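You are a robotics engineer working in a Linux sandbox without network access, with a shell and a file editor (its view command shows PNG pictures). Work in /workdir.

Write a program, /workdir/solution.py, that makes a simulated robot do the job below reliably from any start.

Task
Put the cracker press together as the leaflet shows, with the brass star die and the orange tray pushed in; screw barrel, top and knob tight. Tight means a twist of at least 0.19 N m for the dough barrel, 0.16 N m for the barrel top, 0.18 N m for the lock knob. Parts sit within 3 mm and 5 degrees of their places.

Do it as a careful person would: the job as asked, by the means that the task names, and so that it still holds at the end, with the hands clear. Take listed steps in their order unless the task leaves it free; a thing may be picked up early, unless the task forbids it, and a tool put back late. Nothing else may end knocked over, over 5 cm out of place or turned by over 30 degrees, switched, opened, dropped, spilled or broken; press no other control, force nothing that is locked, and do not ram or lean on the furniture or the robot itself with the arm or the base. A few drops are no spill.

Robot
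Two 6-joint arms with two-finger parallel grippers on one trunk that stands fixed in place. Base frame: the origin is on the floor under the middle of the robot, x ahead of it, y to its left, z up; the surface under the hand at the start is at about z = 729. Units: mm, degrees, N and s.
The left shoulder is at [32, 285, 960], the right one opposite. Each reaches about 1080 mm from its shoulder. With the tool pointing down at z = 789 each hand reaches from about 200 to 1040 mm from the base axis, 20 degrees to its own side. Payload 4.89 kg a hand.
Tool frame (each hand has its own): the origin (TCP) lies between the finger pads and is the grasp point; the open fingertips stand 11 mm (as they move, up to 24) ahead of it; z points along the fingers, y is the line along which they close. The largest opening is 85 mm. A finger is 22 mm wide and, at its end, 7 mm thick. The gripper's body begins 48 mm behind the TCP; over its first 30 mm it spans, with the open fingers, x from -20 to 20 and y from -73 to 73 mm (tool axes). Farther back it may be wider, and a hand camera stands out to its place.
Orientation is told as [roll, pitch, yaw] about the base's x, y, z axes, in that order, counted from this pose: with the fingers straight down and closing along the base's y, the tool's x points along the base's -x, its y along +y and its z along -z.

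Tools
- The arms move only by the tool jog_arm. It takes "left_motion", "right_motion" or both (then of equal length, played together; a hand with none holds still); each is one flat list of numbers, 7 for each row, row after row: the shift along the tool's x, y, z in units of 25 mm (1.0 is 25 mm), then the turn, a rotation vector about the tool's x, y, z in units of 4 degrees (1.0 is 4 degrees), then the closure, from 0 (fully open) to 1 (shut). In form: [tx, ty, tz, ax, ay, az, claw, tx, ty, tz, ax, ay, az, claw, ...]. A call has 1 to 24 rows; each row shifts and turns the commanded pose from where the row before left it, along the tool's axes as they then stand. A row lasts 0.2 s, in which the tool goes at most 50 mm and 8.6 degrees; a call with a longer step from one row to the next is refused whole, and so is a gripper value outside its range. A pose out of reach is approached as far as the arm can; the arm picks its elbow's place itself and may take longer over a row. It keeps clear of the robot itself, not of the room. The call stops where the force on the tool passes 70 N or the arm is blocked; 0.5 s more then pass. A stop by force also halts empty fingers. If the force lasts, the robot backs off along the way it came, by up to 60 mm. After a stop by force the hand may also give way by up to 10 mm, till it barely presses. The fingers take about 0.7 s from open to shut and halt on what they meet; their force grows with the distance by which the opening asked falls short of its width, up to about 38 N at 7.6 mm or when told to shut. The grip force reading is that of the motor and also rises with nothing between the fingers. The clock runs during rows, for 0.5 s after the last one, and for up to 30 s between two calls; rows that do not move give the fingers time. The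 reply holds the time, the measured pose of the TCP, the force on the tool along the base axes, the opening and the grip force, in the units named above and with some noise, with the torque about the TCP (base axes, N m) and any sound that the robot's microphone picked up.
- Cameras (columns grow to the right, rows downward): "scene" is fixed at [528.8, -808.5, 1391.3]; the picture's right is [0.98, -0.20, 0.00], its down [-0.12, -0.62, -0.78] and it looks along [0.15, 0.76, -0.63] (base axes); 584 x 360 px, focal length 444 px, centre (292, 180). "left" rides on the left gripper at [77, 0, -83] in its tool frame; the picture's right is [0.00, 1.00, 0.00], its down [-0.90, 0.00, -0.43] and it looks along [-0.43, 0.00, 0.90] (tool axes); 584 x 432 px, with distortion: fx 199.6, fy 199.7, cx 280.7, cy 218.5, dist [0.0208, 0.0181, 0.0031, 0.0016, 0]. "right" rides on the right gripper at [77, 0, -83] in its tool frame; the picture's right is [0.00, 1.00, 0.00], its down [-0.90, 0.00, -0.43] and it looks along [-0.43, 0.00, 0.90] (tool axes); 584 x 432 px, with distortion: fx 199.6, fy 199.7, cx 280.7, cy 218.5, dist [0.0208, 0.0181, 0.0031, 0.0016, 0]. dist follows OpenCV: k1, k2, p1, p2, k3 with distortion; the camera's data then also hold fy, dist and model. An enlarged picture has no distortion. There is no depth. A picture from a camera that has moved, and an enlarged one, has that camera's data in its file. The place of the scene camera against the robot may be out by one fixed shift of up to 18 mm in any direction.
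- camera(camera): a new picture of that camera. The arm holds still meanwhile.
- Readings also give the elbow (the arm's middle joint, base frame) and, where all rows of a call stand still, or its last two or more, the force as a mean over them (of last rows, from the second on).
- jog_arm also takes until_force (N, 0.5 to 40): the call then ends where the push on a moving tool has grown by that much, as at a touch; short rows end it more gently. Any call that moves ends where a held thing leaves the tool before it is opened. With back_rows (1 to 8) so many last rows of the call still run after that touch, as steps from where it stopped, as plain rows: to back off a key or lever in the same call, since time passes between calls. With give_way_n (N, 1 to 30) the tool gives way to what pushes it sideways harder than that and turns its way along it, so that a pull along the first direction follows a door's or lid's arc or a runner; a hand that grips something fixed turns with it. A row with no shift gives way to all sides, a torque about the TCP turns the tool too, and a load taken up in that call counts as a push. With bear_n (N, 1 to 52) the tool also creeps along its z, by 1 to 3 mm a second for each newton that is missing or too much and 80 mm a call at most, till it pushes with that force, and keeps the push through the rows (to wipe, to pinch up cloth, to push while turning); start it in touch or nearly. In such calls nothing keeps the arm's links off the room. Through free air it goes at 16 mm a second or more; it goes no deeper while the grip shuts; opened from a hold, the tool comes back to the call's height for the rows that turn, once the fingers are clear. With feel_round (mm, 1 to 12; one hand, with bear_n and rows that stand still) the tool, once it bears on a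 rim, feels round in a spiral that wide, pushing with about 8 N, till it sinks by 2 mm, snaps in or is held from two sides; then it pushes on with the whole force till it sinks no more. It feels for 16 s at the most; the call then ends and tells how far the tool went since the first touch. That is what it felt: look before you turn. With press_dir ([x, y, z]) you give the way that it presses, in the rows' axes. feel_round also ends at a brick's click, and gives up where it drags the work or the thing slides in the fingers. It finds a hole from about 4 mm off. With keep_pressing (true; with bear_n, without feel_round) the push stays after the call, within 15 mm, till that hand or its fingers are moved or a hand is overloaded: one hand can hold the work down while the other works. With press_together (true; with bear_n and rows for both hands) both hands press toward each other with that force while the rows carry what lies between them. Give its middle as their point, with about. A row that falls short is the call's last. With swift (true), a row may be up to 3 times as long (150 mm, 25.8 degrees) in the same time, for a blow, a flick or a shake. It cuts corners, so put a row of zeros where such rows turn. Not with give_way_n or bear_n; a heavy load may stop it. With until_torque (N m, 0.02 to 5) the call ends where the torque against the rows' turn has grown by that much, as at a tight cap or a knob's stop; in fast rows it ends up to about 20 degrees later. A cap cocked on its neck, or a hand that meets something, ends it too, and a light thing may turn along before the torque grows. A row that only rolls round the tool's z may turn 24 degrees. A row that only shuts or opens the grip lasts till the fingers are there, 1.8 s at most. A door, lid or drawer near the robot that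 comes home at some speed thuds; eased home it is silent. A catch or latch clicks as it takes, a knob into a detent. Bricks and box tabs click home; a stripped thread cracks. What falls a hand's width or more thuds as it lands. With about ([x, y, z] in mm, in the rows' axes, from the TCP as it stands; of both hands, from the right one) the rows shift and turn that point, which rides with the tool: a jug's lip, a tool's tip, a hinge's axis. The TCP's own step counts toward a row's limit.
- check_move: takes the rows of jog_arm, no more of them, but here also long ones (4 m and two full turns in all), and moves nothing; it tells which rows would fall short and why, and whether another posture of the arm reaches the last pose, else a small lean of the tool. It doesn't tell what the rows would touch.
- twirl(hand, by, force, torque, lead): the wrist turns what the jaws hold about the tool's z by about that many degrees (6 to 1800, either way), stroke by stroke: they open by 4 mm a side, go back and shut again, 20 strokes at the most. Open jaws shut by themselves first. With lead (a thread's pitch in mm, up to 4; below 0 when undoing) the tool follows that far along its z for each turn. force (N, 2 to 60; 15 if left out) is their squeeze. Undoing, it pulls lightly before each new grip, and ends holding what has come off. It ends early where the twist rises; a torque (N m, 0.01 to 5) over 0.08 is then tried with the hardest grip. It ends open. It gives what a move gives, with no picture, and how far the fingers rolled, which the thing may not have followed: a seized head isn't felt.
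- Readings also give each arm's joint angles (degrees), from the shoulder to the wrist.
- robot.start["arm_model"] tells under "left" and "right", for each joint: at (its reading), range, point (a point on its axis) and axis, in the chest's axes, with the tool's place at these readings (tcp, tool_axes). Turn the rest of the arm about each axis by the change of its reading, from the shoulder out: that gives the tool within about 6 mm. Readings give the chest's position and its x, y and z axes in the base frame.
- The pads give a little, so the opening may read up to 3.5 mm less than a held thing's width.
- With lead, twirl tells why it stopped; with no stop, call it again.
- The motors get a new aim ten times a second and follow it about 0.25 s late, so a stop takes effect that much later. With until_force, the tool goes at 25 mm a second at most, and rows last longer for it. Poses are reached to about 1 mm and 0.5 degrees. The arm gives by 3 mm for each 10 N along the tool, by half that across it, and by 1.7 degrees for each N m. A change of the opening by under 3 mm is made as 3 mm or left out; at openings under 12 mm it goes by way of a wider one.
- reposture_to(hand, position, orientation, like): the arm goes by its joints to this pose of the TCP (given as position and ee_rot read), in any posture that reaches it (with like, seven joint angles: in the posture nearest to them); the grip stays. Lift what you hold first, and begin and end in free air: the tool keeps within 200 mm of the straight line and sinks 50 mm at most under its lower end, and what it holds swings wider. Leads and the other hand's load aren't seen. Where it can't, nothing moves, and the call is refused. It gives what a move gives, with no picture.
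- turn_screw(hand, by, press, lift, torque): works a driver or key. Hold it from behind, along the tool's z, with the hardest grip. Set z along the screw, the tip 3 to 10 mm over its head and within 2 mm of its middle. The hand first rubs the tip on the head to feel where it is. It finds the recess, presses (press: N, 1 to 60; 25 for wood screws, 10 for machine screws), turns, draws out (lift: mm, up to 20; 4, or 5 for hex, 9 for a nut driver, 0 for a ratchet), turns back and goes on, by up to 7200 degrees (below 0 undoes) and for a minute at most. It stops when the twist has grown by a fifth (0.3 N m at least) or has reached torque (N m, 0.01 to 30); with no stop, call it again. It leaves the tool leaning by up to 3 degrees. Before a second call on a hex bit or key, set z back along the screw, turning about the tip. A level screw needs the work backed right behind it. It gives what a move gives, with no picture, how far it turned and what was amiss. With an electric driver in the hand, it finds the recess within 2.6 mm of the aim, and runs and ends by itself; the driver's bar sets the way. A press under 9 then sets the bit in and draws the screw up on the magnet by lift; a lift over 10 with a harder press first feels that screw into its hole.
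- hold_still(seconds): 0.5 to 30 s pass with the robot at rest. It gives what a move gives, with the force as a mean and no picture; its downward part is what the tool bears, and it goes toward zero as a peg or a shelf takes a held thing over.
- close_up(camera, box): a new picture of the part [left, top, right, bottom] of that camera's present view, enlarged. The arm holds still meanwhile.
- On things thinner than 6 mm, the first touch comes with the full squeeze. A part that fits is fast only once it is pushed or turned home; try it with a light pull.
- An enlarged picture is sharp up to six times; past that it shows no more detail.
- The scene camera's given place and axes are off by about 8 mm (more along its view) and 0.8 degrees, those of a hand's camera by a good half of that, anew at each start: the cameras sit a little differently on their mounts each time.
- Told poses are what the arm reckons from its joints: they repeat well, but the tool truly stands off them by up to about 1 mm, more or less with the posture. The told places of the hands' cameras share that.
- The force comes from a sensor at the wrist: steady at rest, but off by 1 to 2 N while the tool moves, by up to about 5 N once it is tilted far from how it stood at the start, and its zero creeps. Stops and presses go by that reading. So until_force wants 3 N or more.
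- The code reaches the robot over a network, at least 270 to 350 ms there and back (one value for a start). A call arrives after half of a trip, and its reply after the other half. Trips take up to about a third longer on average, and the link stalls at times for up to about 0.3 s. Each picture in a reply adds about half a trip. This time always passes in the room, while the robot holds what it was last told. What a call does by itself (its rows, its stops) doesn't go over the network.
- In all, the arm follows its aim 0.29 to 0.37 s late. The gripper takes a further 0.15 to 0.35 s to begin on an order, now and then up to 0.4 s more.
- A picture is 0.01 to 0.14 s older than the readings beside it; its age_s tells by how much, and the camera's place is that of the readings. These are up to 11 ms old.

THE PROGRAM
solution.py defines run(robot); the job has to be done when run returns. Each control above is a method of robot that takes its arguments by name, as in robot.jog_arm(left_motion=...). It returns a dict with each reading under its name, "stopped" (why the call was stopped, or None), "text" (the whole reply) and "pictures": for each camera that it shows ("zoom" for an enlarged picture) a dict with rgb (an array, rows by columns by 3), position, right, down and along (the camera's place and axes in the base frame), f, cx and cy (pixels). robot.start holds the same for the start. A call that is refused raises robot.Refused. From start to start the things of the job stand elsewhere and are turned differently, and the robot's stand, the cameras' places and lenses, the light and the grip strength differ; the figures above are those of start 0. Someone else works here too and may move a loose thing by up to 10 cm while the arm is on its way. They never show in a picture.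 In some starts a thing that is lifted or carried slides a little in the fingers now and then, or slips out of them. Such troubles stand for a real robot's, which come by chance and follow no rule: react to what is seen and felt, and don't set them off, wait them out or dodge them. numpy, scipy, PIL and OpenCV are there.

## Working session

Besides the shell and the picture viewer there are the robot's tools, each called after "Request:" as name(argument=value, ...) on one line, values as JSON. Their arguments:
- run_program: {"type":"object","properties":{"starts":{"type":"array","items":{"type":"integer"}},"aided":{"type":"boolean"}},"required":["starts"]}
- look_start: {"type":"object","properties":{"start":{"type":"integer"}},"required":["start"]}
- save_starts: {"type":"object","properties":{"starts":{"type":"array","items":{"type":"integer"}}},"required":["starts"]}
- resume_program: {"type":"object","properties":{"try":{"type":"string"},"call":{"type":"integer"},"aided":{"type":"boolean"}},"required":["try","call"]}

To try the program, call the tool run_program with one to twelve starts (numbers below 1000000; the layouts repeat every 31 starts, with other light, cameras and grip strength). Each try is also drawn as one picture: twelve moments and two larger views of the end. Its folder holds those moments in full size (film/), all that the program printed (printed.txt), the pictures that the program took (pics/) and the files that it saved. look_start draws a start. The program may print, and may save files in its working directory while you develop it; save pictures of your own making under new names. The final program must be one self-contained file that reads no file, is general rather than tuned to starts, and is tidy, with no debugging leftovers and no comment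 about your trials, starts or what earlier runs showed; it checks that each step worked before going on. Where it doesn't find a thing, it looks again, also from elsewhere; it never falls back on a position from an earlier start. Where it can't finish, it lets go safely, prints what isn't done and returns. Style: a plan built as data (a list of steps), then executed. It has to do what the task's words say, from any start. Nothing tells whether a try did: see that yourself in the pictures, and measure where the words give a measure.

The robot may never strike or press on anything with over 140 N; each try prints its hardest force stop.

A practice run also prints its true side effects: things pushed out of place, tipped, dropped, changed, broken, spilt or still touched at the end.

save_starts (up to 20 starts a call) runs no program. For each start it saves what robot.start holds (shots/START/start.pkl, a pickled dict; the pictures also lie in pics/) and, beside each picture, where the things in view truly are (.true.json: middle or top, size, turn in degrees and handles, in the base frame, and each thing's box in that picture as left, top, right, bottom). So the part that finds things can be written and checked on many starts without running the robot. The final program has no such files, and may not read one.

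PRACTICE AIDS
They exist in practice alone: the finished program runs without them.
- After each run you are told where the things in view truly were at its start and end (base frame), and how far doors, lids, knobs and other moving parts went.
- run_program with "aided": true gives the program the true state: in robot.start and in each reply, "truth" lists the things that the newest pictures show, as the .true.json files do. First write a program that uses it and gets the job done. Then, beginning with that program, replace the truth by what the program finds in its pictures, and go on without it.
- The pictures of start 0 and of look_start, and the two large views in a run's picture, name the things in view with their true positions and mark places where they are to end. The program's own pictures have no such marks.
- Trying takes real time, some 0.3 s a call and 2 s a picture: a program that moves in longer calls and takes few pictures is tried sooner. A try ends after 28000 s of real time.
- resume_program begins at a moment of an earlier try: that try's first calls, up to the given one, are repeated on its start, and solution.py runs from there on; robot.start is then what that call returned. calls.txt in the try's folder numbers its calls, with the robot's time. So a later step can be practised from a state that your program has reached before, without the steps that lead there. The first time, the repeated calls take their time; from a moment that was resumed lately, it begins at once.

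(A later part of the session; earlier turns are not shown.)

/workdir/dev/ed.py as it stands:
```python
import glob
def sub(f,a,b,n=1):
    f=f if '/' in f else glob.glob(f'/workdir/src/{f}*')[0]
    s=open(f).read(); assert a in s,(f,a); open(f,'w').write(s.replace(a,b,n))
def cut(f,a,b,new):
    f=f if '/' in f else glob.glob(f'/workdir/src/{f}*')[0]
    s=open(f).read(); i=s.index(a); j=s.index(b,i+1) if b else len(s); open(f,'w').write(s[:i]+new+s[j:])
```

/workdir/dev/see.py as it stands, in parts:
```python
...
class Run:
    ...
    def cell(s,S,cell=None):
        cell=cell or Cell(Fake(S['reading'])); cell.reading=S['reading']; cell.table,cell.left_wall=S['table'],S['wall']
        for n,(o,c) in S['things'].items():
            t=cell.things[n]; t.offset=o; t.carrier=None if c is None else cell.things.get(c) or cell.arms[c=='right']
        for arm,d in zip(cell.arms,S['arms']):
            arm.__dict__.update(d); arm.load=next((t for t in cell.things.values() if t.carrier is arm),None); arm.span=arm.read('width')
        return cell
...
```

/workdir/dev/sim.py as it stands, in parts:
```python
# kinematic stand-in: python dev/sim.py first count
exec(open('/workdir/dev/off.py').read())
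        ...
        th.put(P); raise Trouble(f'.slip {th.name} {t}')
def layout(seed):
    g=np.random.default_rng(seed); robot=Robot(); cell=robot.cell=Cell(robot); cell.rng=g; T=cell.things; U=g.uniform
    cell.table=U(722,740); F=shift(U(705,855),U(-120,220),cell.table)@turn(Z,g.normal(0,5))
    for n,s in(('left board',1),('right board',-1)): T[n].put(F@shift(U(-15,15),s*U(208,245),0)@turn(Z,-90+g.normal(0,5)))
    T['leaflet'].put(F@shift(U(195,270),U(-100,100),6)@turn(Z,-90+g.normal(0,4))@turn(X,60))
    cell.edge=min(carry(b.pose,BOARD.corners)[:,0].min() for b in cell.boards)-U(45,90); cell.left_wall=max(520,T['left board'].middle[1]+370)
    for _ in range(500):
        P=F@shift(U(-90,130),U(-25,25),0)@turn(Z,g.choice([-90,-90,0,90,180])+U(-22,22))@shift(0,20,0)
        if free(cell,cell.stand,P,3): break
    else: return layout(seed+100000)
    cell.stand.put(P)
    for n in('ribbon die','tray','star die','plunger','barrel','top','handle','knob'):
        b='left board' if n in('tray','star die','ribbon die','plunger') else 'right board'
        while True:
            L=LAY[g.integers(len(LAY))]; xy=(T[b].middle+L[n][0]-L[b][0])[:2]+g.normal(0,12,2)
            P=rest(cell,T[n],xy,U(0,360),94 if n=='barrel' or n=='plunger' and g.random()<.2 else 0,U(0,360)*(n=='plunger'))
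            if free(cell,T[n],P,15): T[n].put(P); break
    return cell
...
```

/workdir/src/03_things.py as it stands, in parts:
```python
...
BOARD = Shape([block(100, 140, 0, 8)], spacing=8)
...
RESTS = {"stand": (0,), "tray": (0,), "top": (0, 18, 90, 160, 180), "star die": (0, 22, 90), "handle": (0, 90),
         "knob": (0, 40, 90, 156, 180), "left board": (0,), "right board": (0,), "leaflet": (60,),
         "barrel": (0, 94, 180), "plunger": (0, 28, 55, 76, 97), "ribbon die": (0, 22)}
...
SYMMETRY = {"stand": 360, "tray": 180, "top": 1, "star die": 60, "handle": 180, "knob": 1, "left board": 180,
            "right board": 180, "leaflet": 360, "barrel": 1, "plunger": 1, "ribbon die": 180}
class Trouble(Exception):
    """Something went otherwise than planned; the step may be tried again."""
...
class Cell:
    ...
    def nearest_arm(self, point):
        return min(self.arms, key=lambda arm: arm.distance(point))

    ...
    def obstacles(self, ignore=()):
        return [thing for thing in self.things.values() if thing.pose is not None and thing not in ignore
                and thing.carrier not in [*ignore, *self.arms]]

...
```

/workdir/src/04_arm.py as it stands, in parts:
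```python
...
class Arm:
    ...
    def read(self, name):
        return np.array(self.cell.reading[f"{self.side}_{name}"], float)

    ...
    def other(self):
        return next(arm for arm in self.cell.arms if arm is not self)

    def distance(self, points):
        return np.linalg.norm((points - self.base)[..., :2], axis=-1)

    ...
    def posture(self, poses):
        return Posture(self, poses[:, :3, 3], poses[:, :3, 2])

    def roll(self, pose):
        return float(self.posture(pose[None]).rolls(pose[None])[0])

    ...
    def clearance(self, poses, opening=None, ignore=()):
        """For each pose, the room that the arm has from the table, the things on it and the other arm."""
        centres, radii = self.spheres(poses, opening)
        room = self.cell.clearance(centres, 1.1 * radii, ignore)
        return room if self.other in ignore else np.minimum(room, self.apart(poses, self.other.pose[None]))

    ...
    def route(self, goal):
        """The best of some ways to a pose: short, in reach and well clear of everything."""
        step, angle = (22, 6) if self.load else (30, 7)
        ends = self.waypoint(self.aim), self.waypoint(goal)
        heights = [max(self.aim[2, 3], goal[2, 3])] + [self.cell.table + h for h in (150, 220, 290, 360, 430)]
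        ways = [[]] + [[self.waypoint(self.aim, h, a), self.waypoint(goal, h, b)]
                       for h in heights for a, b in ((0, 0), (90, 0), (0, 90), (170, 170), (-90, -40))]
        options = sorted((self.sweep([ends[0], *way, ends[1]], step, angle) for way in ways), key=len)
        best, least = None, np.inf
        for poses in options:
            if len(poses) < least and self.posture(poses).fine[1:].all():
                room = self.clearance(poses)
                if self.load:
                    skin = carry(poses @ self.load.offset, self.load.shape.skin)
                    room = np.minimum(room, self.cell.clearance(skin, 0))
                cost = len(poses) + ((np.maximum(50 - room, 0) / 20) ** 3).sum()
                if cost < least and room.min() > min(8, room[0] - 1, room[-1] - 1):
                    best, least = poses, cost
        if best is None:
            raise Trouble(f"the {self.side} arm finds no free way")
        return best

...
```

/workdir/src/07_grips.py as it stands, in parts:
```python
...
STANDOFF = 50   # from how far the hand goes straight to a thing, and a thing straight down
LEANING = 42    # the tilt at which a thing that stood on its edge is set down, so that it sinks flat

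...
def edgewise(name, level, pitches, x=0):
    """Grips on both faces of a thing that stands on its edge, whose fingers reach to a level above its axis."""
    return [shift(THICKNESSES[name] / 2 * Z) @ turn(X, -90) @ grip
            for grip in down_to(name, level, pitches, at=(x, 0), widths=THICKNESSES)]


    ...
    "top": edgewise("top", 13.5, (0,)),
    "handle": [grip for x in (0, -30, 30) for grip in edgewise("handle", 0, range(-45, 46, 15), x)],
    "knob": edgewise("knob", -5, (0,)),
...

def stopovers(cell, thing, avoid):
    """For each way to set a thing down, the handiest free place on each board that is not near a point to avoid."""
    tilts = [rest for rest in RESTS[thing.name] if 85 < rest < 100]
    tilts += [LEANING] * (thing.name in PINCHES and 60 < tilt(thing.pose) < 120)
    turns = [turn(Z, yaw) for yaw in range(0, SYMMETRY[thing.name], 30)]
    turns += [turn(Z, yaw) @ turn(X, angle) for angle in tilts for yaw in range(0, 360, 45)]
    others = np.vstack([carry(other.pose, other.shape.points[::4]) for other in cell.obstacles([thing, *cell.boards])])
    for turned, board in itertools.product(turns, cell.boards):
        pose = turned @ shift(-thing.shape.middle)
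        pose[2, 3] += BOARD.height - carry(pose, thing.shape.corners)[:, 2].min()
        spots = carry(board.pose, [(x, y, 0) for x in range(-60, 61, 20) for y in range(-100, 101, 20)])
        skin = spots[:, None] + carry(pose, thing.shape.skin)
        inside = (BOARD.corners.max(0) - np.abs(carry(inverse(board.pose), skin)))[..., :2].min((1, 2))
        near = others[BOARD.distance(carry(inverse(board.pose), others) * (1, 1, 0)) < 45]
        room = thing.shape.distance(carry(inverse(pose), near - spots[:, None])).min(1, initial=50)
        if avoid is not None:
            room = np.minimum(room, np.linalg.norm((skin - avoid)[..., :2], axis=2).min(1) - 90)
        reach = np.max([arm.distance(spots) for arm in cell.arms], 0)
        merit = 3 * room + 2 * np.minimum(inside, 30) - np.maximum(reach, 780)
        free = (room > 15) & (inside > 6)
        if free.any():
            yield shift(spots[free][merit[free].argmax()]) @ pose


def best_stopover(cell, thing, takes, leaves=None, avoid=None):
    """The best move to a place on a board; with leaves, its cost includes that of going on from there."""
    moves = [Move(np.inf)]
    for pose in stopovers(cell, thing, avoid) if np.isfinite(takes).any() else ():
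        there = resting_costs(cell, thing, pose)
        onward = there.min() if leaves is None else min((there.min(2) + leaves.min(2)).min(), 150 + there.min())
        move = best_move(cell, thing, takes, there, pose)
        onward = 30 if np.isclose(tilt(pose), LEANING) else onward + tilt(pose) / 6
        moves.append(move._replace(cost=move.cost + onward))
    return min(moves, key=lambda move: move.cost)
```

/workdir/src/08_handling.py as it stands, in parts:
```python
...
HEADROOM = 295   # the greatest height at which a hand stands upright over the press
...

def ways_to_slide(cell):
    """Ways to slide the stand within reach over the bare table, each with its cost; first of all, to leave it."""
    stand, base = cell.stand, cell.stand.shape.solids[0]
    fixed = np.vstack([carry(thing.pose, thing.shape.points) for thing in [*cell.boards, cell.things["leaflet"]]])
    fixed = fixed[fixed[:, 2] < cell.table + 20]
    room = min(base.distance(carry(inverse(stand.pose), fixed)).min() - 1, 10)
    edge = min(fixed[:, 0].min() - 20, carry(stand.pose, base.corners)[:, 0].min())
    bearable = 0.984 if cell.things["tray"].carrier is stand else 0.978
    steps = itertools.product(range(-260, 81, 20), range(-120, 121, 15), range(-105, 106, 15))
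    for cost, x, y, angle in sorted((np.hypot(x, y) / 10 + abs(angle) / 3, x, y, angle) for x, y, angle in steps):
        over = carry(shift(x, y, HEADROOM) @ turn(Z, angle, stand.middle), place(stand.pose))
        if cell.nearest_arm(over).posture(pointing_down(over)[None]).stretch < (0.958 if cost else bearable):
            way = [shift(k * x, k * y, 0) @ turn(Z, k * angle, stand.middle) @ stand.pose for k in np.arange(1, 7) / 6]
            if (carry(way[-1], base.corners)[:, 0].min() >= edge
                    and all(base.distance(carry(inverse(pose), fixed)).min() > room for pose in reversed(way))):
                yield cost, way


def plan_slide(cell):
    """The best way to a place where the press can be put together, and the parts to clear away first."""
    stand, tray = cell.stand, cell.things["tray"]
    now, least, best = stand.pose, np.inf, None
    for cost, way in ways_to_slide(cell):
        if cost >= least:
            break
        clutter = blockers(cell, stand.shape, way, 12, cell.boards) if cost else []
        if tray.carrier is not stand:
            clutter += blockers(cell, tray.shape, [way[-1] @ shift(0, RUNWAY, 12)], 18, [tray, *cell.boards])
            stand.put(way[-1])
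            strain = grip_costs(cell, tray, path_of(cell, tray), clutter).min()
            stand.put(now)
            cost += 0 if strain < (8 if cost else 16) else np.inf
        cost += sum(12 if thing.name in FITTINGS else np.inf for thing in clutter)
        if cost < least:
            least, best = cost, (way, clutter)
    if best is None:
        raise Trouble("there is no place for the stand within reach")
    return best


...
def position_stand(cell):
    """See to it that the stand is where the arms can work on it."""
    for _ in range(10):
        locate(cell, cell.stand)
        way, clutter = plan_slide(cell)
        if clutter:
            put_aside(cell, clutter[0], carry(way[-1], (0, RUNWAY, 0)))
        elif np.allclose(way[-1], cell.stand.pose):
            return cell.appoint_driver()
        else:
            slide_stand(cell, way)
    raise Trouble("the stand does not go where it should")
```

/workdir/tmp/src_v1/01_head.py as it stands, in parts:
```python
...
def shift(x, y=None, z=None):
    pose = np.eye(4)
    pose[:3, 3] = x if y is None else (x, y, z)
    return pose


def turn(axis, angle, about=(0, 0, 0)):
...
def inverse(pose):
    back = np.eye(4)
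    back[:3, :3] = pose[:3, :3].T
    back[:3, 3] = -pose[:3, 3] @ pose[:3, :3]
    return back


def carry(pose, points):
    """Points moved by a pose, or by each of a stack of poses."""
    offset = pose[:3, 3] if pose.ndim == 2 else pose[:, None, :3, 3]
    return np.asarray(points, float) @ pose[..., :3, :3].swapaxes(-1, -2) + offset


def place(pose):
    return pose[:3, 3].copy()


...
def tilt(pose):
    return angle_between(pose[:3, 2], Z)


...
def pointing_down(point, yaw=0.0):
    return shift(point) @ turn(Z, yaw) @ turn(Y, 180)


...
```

```bash
cd /workdir && cat > tmp/e.py <<'E'
exec(open('/workdir/dev/ed.py').read())
sub('07','LEANING = 42 ','LEANING = 47 ')
sub('07','edgewise("handle", 0, ','edgewise("handle", 4.5, ')
cut('07','def stopovers(','def best_stopover(','''def stopovers(cell, thing, avoid):
    """For each way to set a thing down, the handiest free place on each board and between them.

    With a point to avoid, only places on the boards and away from that point.
    """
    tilts = [rest for rest in RESTS[thing.name] if 85 < rest < 100]
    tilts += [LEANING] * (thing.name in PINCHES and 60 < tilt(thing.pose) < 120)
    turns = [turn(Z, yaw) for yaw in range(0, SYMMETRY[thing.name], 30)]
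    turns += [turn(Z, yaw) @ turn(X, angle) for angle in tilts for yaw in range(0, 360, 45)]
    left, right = (board.pose @ shift(BOARD.height * Z) for board in cell.boards)
    between = shift((place(right) - place(left)) / 2 - BOARD.height * Z) @ left
    others = np.vstack([carry(other.pose, other.shape.points[::3]) for other in cell.obstacles([thing])])
    for turned, area in itertools.product(turns, [left, right] + [between] * (avoid is None)):
        pose = turned @ shift(-thing.shape.middle)
        pose[2, 3] -= carry(pose, thing.shape.corners)[:, 2].min()
        skin = carry(pose, thing.shape.skin)
        spots = carry(area, [(x, y, 0) for x in range(-60, 61, 20) for y in range(-100, 101, 20)])
        footing = carry(inverse(area), spots[:, None] + skin * (1 if tilt(pose) > 1 else 0.6))
        inside = (BOARD.corners.max(0) - np.abs(footing))[..., :2].min((1, 2))
        near = others[(np.abs(carry(inverse(area), others) - 54 * Z) < (160, 200, 50)).all(1)]
        room = thing.shape.distance(carry(inverse(pose), near - spots[:, None])).min(1, initial=50)
        if avoid is not None:
            room = np.minimum(room, cdist(spots[:, :2], (avoid - skin)[:, :2]).min(1) - 90)
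        reach = np.max([arm.distance(spots) for arm in cell.arms], 0)
        merit = 3 * room + 2 * np.minimum(inside, 40) - np.maximum(reach, 780)
        free = (room > 15) & (inside > 6)
        if free.any():
            yield shift(spots[free][merit[free].argmax()]) @ pose


''')
cut('08','def ways_to_slide(','def plan_slide(','''def ways_to_slide(cell, margin):
    """Ways to slide the stand within reach over the bare table, each with its cost; first of all, to leave it."""
    stand, base = cell.stand, cell.stand.shape.solids[0]
    fixed = np.vstack([carry(thing.pose, thing.shape.points) for thing in [*cell.boards, cell.things["leaflet"]]])
    fixed = fixed[fixed[:, 2] < cell.table + 20]
    room = min(base.distance(carry(inverse(stand.pose), fixed)).min() - 1, margin)
    edge = min(fixed[:, 0].min() + margin - 35, carry(stand.pose, base.corners)[:, 0].min())
    bearable = 0.984 if cell.things["tray"].carrier is stand else 0.978
    steps = itertools.product(range(-260, 81, 20), range(-120, 121, 10), range(-105, 106, 15))
    for cost, x, y, angle in sorted((np.hypot(x, y) / 10 + abs(angle) / 3, x, y, angle) for x, y, angle in steps):
        over = carry(shift(x, y, HEADROOM) @ turn(Z, angle, stand.middle), place(stand.pose))
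        if cell.nearest_arm(over).posture(pointing_down(over)[None]).stretch < (0.958 if cost else bearable):
            way = [shift(k * x, k * y, 0) @ turn(Z, k * angle, stand.middle) @ stand.pose for k in np.arange(1, 7) / 6]
            if (carry(way[-1], base.corners)[:, 0].min() >= edge
                    and all(base.distance(carry(inverse(pose), fixed)).min() > room for pose in reversed(way))):
                yield cost, way


''')
sub('08','''def plan_slide(cell):
    """The best way to a place where the press can be put together, and the parts to clear away first."""''','''def plan_slide(cell, margin):
    """The best way, if any, to a place where the press can be put together, and the parts to clear away first."""''')
sub('08','in ways_to_slide(cell):','in ways_to_slide(cell, margin):')
sub('08','''    if best is None:
        raise Trouble("there is no place for the stand within reach")
    return best''','''    return best''')
sub('08','''        way, clutter = plan_slide(cell)
''','''        best = plan_slide(cell, 10) or plan_slide(cell, 1)
        if not best:
            raise Trouble("there is no place for the stand within reach")
        way, clutter = best
''')
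sub('dev/sim.py','def layout(seed):','''_route=Arm.route
def route(arm,goal):
    try: return _route(arm,goal)
    except Trouble:
        f=lambda p:f'{place(p).round()} z{p[:3,2]} r{arm.roll(p):.0f} s{arm.posture(p[None]).stretch[0]:.2f} c{arm.clearance(p[None])[0]:.0f}'
        arm.cell.robot.notes.append('.'*(not V)+'NOWAY '+'.'.join(f.name for f in traceback.extract_stack(limit=5)[:-2])+f' {f(arm.aim)} > {f(goal)} wall {arm.cell.left_wall:.0f}'); raise
Arm.route=route
def layout(seed):''')
E
python tmp/e.py; time V=1 python dev/sim.py 27,30,32,63,76,80,6,17,18,70,73,60 | sed 's/\.\(moved\|slip\) [a-z ]*[x0-9 ]*; //g' | cut -c1-420
```

```text
27 ok | NOWAY insert.watch.face [ 430.  335. 1080.] z[-0. -0. -1.] r8 s0.54 c-7 > [402. -53. 939.] z[ 0.96  0.1  -0.26] r63 s0.53 c55 wall 526; the left arm finds no free way; .down barrel; .take plunger l112 skew; .down plunger x2; .take plunger r69
30 ok | .down tray; NOWAY insert.watch.face [ 430.  335. 1080.] z[ 0.  0. -1.] r8 s0.54 c-12 > [437. -50. 915.] z[ 0.93 -0.17 -0.33] r109 s0.48 c55 wall 521; the left arm finds no free way; .down barrel
32 FAIL set the barrel on the ring | NOWAY insert.watch.face [ 430.  335. 1080.] z[-0.  0. -1.] r8 s0.54 c60 > [476.  27. 900.] z[ 0.93 -0.2  -0.29] r76 s0.42 c52 wall 622; the left arm finds no free way; .down barrel; NOWAY carry_out.free_hands.park [631. 211. 853.] z[ 0.61 -0.35 -0.71] r76 s0.89 c-4 > [ 430. -335. 1080.] z[ 0.  0. -1.] r-8 s0.54 c60 wall 622 x5; NOWAY study.look_round.park [631. 211. 853.] z[ 0.61 
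63 FAIL slide the tray in | .down knob; .take tray l160; .down tray x23; .take tray l156 x23; .take tray l159; the tray cannot be brought into a fitting grip x2; .slip tray 0 x2
76 ok | .take barrel l94 x2; .slip barrel 94 x2
80 ok | .take handle r84 pinch; .down handle; .take knob r145; .down knob x2; .take knob r123 pinch; .take knob l64; .slip knob 0
6 FAIL set the barrel on the ring | .down tray; NOWAY insert.watch.face [ 430.  335. 1080.] z[ 0. -0. -1.] r8 s0.54 c60 > [482.  27. 916.] z[ 0.95 -0.04 -0.32] r116 s0.45 c60 wall 596; the left arm finds no free way; .down barrel; NOWAY carry_out.free_hands.park [621. 220. 860.] z[ 0.61 -0.35 -0.71] r-102 s0.89 c-12 > [ 430. -335. 1080.] z[ 0.  0. -1.] r-8 s0.54 c60 wall 596 x8; NOWAY study.look_round.park [621. 220.
17 ok | NOWAY insert.watch.face [ 430.  335. 1080.] z[-0. -0. -1.] r8 s0.54 c54 > [371.  32. 939.] z[ 0.95  0.17 -0.26] r54 s0.43 c60 wall 662; the left arm finds no free way; NOWAY put_back.set_down.set_down [696. 101. 936.] z[ 0.49 -0.51 -0.71] r88 s0.89 c54 > [633. 248. 854.] z[ 0.68 -0.18 -0.71] r58 s0.88 c-12 wall 662; .take knob r146; .down knob; .take knob r67
18 ok | .take tray l43; .down tray; NOWAY insert.watch.face [ 430.  335. 1080.] z[-0.  0. -1.] r8 s0.54 c38 > [507.  10. 902.] z[ 0.9  -0.24 -0.36] r109 s0.45 c60 wall 572; the left arm finds no free way; .down barrel; .take plunger r124 skew; .down plunger; .take handle r84 pinch; .down handle; .take knob r66
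70 ok | NOWAY insert.watch.face [ 430.  335. 1080.] z[-0.  0. -1.] r8 s0.54 c51 > [530.   5. 913.] z[ 0.95 -0.03 -0.32] r117 s0.51 c51 wall 584; the left arm finds no free way; .down barrel; .take top r61; .down top
73 ok | NOWAY insert.watch.face [ 430.  335. 1080.] z[ 0.  0. -1.] r8 s0.54 c47 > [499.  15. 906.] z[ 0.93 -0.2  -0.29] r76 s0.45 c58 wall 580; the left arm finds no free way; .down barrel
60 ok | .moved barrel
3 of 12 failed; cpu 15.7 25.0
real	1m35.345s
user	3m7.027s
sys	0m1.935s
```

```bash
cd /workdir && ls && wc -l src/* dev/* && cat dev/mk.py dev/ed.py
```

```text
dev
pics
runs
shots
solution.py
src
start0
tmp
tools
   109 src/01_head.py
   111 src/02_shapes.py
   127 src/03_things.py
   276 src/04_arm.py
   307 src/05_vision.py
   150 src/06_finding.py
   186 src/07_grips.py
   207 src/08_handling.py
   348 src/09_mounting.py
    54 src/10_plan.py
     8 dev/aid.py
     2 dev/brief
    25 dev/col.py
    32 dev/colstat.py
    11 dev/drop.py
    16 dev/e1.py
    15 dev/e10.py
    18 dev/e11.py
     9 dev/e12.py
    25 dev/e2.py
    26 dev/e3.py
    27 dev/e4.py
    19 dev/e5.py
    11 dev/e6.py
    10 dev/e7.py
    21 dev/e8.py
    31 dev/e9.py
     7 dev/ed.py
    82 dev/geofit.py
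    26 dev/geofit2.py
    18 dev/geofit3.py
    25 dev/geofit4.py
    27 dev/lay.py
     3 dev/lg
    63 dev/lib0.py
    45 dev/mc.py
    12 dev/mk.py
    18 dev/ml.py
    11 dev/moves.py
    63 dev/off.py
    96 dev/old_shapes.py
    28 dev/p1.py
     8 dev/q1.py
     8 dev/q2.py
    15 dev/q3.py
     9 dev/q4.py
    13 dev/q5.py
     9 dev/q6.py
    17 dev/q7.py
    12 dev/qs.py
    25 dev/s1.py
    29 dev/see.py
    26 dev/sh.py
    18 dev/side.py
   140 dev/sim.py
    17 dev/st.py
    16 dev/stat.py
    20 dev/sv.py
     8 dev/tile.py
    16 dev/top.py
    15 dev/tq
    23 dev/v1.py
     2 dev/v1.sh
    16 dev/v2.py
     7 dev/v3.py
    10 dev/v4.py
    11 dev/v5.py
    18 dev/v6.py
    16 dev/v7.py
     7 dev/v8.py
    66 dev/wrap.py
    19 dev/x1.py
  3321 total
# mk.py [run first_step] [last_step]
import sys,glob,pickle,base64
src=''.join(open(f).read() for f in sorted(glob.glob('/workdir/src/[01]*.py')))
a=sys.argv[1:]
if a==['final']: open('/workdir/solution.py','w').write(src); sys.exit()
extra=''
if a and a[-1].endswith('.py'): extra=open(a.pop()).read()
res=None;first=0
if len(a)>=2:
    first=int(a[1]); S=pickle.load(open(f'/workdir/runs/{a[0]}/dev.pkl','rb'))['states'][first]; import json; S['lens']={h:json.load(open(glob.glob(f'/workdir/runs/*_{a[0][4:]}/pics/000_{h}.json')[0])) for h in('left','right')}; res=base64.b64encode(pickle.dumps(S)); print('resume',a[0],'call',S['n']); a=a[2:]
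last=int(a[0])+1 if a else None
open('/workdir/solution.py','w').write(src+open('/workdir/dev/wrap.py').read()+f'RESUME={res!r}\nPLAN=PLAN[{first}:{last}]\n'+extra)
import glob
def sub(f,a,b,n=1):
    f=f if '/' in f else glob.glob(f'/workdir/src/{f}*')[0]
    s=open(f).read(); assert a in s,(f,a); open(f,'w').write(s.replace(a,b,n))
def cut(f,a,b,new):
    f=f if '/' in f else glob.glob(f'/workdir/src/{f}*')[0]
    s=open(f).read(); i=s.index(a); j=s.index(b,i+1) if b else len(s); open(f,'w').write(s[:i]+new+s[j:])
```

```bash
cd /workdir && cat src/01* src/02*
```

```text
"""Assemble the cracker press as its leaflet shows."""
import collections
import contextlib
import functools
import itertools

import cv2
import numpy as np
from scipy import ndimage
from scipy.spatial.distance import cdist
from scipy.spatial.transform import Rotation

# ---------------------------------------------------------------- geometry
# A pose is a 4 x 4 matrix; lengths are mm and angles degrees.

X, Y, Z = np.eye(3)


def unit(v):
    v = np.asarray(v, float)
    return v / np.maximum(np.linalg.norm(v, axis=-1, keepdims=True), 1e-9)


def length(v):
    return float(np.linalg.norm(v))


def wrap(angle, period=360.0):
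    return (angle + period / 2) % period - period / 2


def shift(x, y=None, z=None):
    pose = np.eye(4)
    pose[:3, 3] = x if y is None else (x, y, z)
    return pose


def turn(axis, angle, about=(0, 0, 0)):
    x, y, z = unit(axis)
    cross = np.array([[0, -z, y], [z, 0, -x], [-y, x, 0]])
    a = np.radians(angle)
    pose = np.eye(4)
    pose[:3, :3] += np.sin(a) * cross + (1 - np.cos(a)) * cross @ cross
    pose[:3, 3] = about - pose[:3, :3] @ about
    return pose


def inverse(pose):
    back = np.eye(4)
    back[:3, :3] = pose[:3, :3].T
    back[:3, 3] = -pose[:3, 3] @ pose[:3, :3]
    return back


def carry(pose, points):
    """Points moved by a pose, or by each of a stack of poses."""
    offset = pose[:3, 3] if pose.ndim == 2 else pose[:, None, :3, 3]
    return np.asarray(points, float) @ pose[..., :3, :3].swapaxes(-1, -2) + offset


def place(pose):
    return pose[:3, 3].copy()


def angle_between(a, b):
    return float(np.degrees(np.arccos(np.clip(unit(a) @ unit(b), -1, 1))))


def heading(v):
    return float(np.degrees(np.arctan2(v[1], v[0])))


def tilt(pose):
    return angle_between(pose[:3, 2], Z)


def swing(a, b, about=(0, 0, 0)):
    """The shortest turn that takes the direction a to the direction b."""
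    axis = np.cross(a, b)
    if length(axis) < 1e-6:
        axis = np.cross(a, (0.6, 0.8, 0.01))
    return turn(axis, angle_between(a, b), about)


def nudge(step, about=(0, 0, 0)):
    """The motion of six numbers: a shift and a rotation vector."""
    return shift(step[:3]) @ turn(step[3:], length(step[3:]), about)


def motion(start, end):
    """The six numbers that take one pose to another, in the first one's axes."""
    step = inverse(start) @ end
    return np.r_[place(step), Rotation.from_matrix(step[:3, :3]).as_rotvec(degrees=True)]


def pointing_down(point, yaw=0.0):
    return shift(point) @ turn(Z, yaw) @ turn(Y, 180)


def slant(bearing, lean):
    """The direction that leans from straight down toward a bearing."""
    return carry(turn(Z, bearing) @ turn(Y, -lean), -Z)


def spun_like(goal, pose, period):
    """The goal turned about its z by as many periods as bring it nearest to a pose."""
    spin = heading((inverse(goal) @ pose)[:3, 0])
    return goal @ turn(Z, spin - wrap(spin, period))

# ------------------------------------------------------------------ shapes


def outline(half_x, half_y, corner, z, centre=(0, 0)):
    """A level rectangle with rounded corners, anticlockwise; a circle if all three sizes are equal."""
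    if corner >= max(half_x, half_y):
        a = np.radians(np.arange(0, 360, 7.5))
        points = corner * np.c_[np.cos(a), np.sin(a)]
    else:
        points = np.array([(sx * (half_x - corner) + corner * np.cos(a), sy * (half_y - corner) + corner * np.sin(a))
                           for k, (sx, sy) in enumerate([(1, 1), (-1, 1), (-1, -1), (1, -1)])
                           for a in np.radians(90 * k + np.linspace(0, 90, 5 if corner > 0 else 1))])
    return np.c_[points + centre, np.full(len(points), float(z))]


def circle(radius, z):
    return outline(radius, radius, radius, z)


class Solid:
    """A convex body: an outline extruded along z and drawn in as its profile of (inset, z) pairs says."""

    def __init__(self, half_x, half_y, corner, profile, centre):
        loops = np.array([outline(half_x - d, half_y - d, corner - d, z, centre) for d, z in profile])
        ahead = np.roll(loops, -1, axis=1)
        sides = unit(np.cross(ahead[:-1] - loops[:-1], loops[1:] - loops[:-1]))
        cap = np.tile(Z, (1, loops.shape[1], 1))
        faces = np.concatenate([-cap, sides, cap])
        self.edges = np.concatenate([
            np.stack([loops, ahead, faces[:-1], faces[1:]], 2).reshape(-1, 4, 3),
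            np.stack([loops[:-1], loops[1:], sides, np.roll(sides, 1, 1)], 2).reshape(-1, 4, 3)])
        self.normals = np.vstack([sides.reshape(-1, 3), -Z, Z])
        self.offsets = (self.normals * np.vstack([loops[:-1].reshape(-1, 3), loops[0, 0], loops[-1, 0]])).sum(1)
        self.corners = loops.reshape(-1, 3)
        low, high = profile[0][1], profile[-1][1]
        self.middle = np.array([*centre, (low + high) / 2])
        self.core = np.array([half_x - corner, half_y - corner, (high - low) / 2])
        self.corner = corner

    def distance(self, points):
        """The signed distance to the prism round the body."""
        x, y, z = np.moveaxis(np.abs(points - self.middle) - self.core, -1, 0)
        flat = np.hypot(np.maximum(x, 0), np.maximum(y, 0)) + np.minimum(np.maximum(x, y), 0) - self.corner
        return np.hypot(np.maximum(flat, 0), np.maximum(z, 0)) + np.minimum(np.maximum(flat, z), 0)

    def crossed(self, points, rays, margin):
        """Which stretches from points to points + rays pass through the body grown by margin."""
        rate = rays @ self.normals.T
        rate[np.abs(rate) < 1e-9] = 1e-9
        t = (self.offsets + margin - points @ self.normals.T) / rate
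        return np.where(rate < 0, t, 0).max(1) < np.where(rate > 0, t, 1).min(1)


def lathe(*profile, centre=(0, 0)):
    """A solid of revolution from (radius, z) pairs."""
    widest = max(radius for radius, _ in profile)
    return Solid(widest, widest, widest, [(widest - radius, z) for radius, z in profile], centre)


def block(half_x, half_y, low, high, corner=0.0, ease=0.0, centre=(0, 0)):
    """A box; corner rounds its upright edges and ease its top and bottom ones."""
    arc = [(ease * (1 - np.sin(a)), ease * (1 - np.cos(a))) for a in np.radians([0, 30, 60, 90] if ease else [0])]
    return Solid(half_x, half_y, corner, [(d, low + z) for d, z in arc] + [(d, high - z) for d, z in arc[::-1]], centre)


class Shape:
    """Solids and the marks on their top and bottom faces, sampled along every edge that a camera may see."""

    def __init__(self, solids, above=(), below=(), spacing=2.5):
        self.solids = solids
        edges = [solid.edges for solid in solids]
        for loops, facing in ((above, Z), (below, -Z)):
            for loop in loops:
                normal = np.tile(facing, (len(loop), 1))
                edges.append(np.stack([loop, np.roll(loop, -1, 0), normal, normal], 1))
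        start, end, left, right = np.concatenate(edges).transpose(1, 0, 2)
        size = np.linalg.norm(end - start, axis=1)
        count = np.maximum(np.ceil(size / spacing).astype(int), 1)
        edge = np.repeat(np.arange(len(size)), count)
        along = np.concatenate([(np.arange(n) + 0.5) / n for n in count])
        self.points = start[edge] + along[:, None] * (end - start)[edge]
        self.tangents = unit(end - start)[edge]
        self.left, self.right = left[edge], right[edge]
        bend = (self.left * self.right).sum(1)
        self.sharp = (bend < 0.75) | (self.left == self.right).all(1)
        self.share = (size / count)[edge] / spacing
        self.corners = np.vstack([solid.corners for solid in solids])
        self.middle = (self.corners.min(0) + self.corners.max(0)) / 2
        self.radius = np.linalg.norm(self.corners - self.middle, axis=1).max()
        self.height = self.corners[:, 2].max()
        cubes = np.round(self.points / (0.2 * self.radius + 3))
        self.skin = self.points[np.unique(cubes, axis=0, return_index=True)[1]]

    def distance(self, points):
        return np.min([solid.distance(points) for solid in self.solids], 0)

    def crossed(self, points, rays, margin):
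        return np.any([solid.crossed(points, rays, margin) for solid in self.solids], 0)

    def seen_from(self, eye):
        """Indices of the edge samples in sight, and their outward directions (zero off the silhouette)."""
        rays = eye - self.points
        a, b = (rays * self.left).sum(1) > 0, (rays * self.right).sum(1) > 0
        index = np.flatnonzero((a != b) | (self.sharp & a))
        index = index[~self.crossed(self.points[index], rays[index], -0.15)]
        out = unit(np.cross(self.tangents[index], rays[index]))
        out *= np.sign((out * (self.left + self.right)[index]).sum(1))[:, None]
        backed = self.crossed(self.points[index] + 0.6 * out - rays[index], 2 * rays[index], 0)
        return index, out * (~backed & (a != b)[index])[:, None]
```

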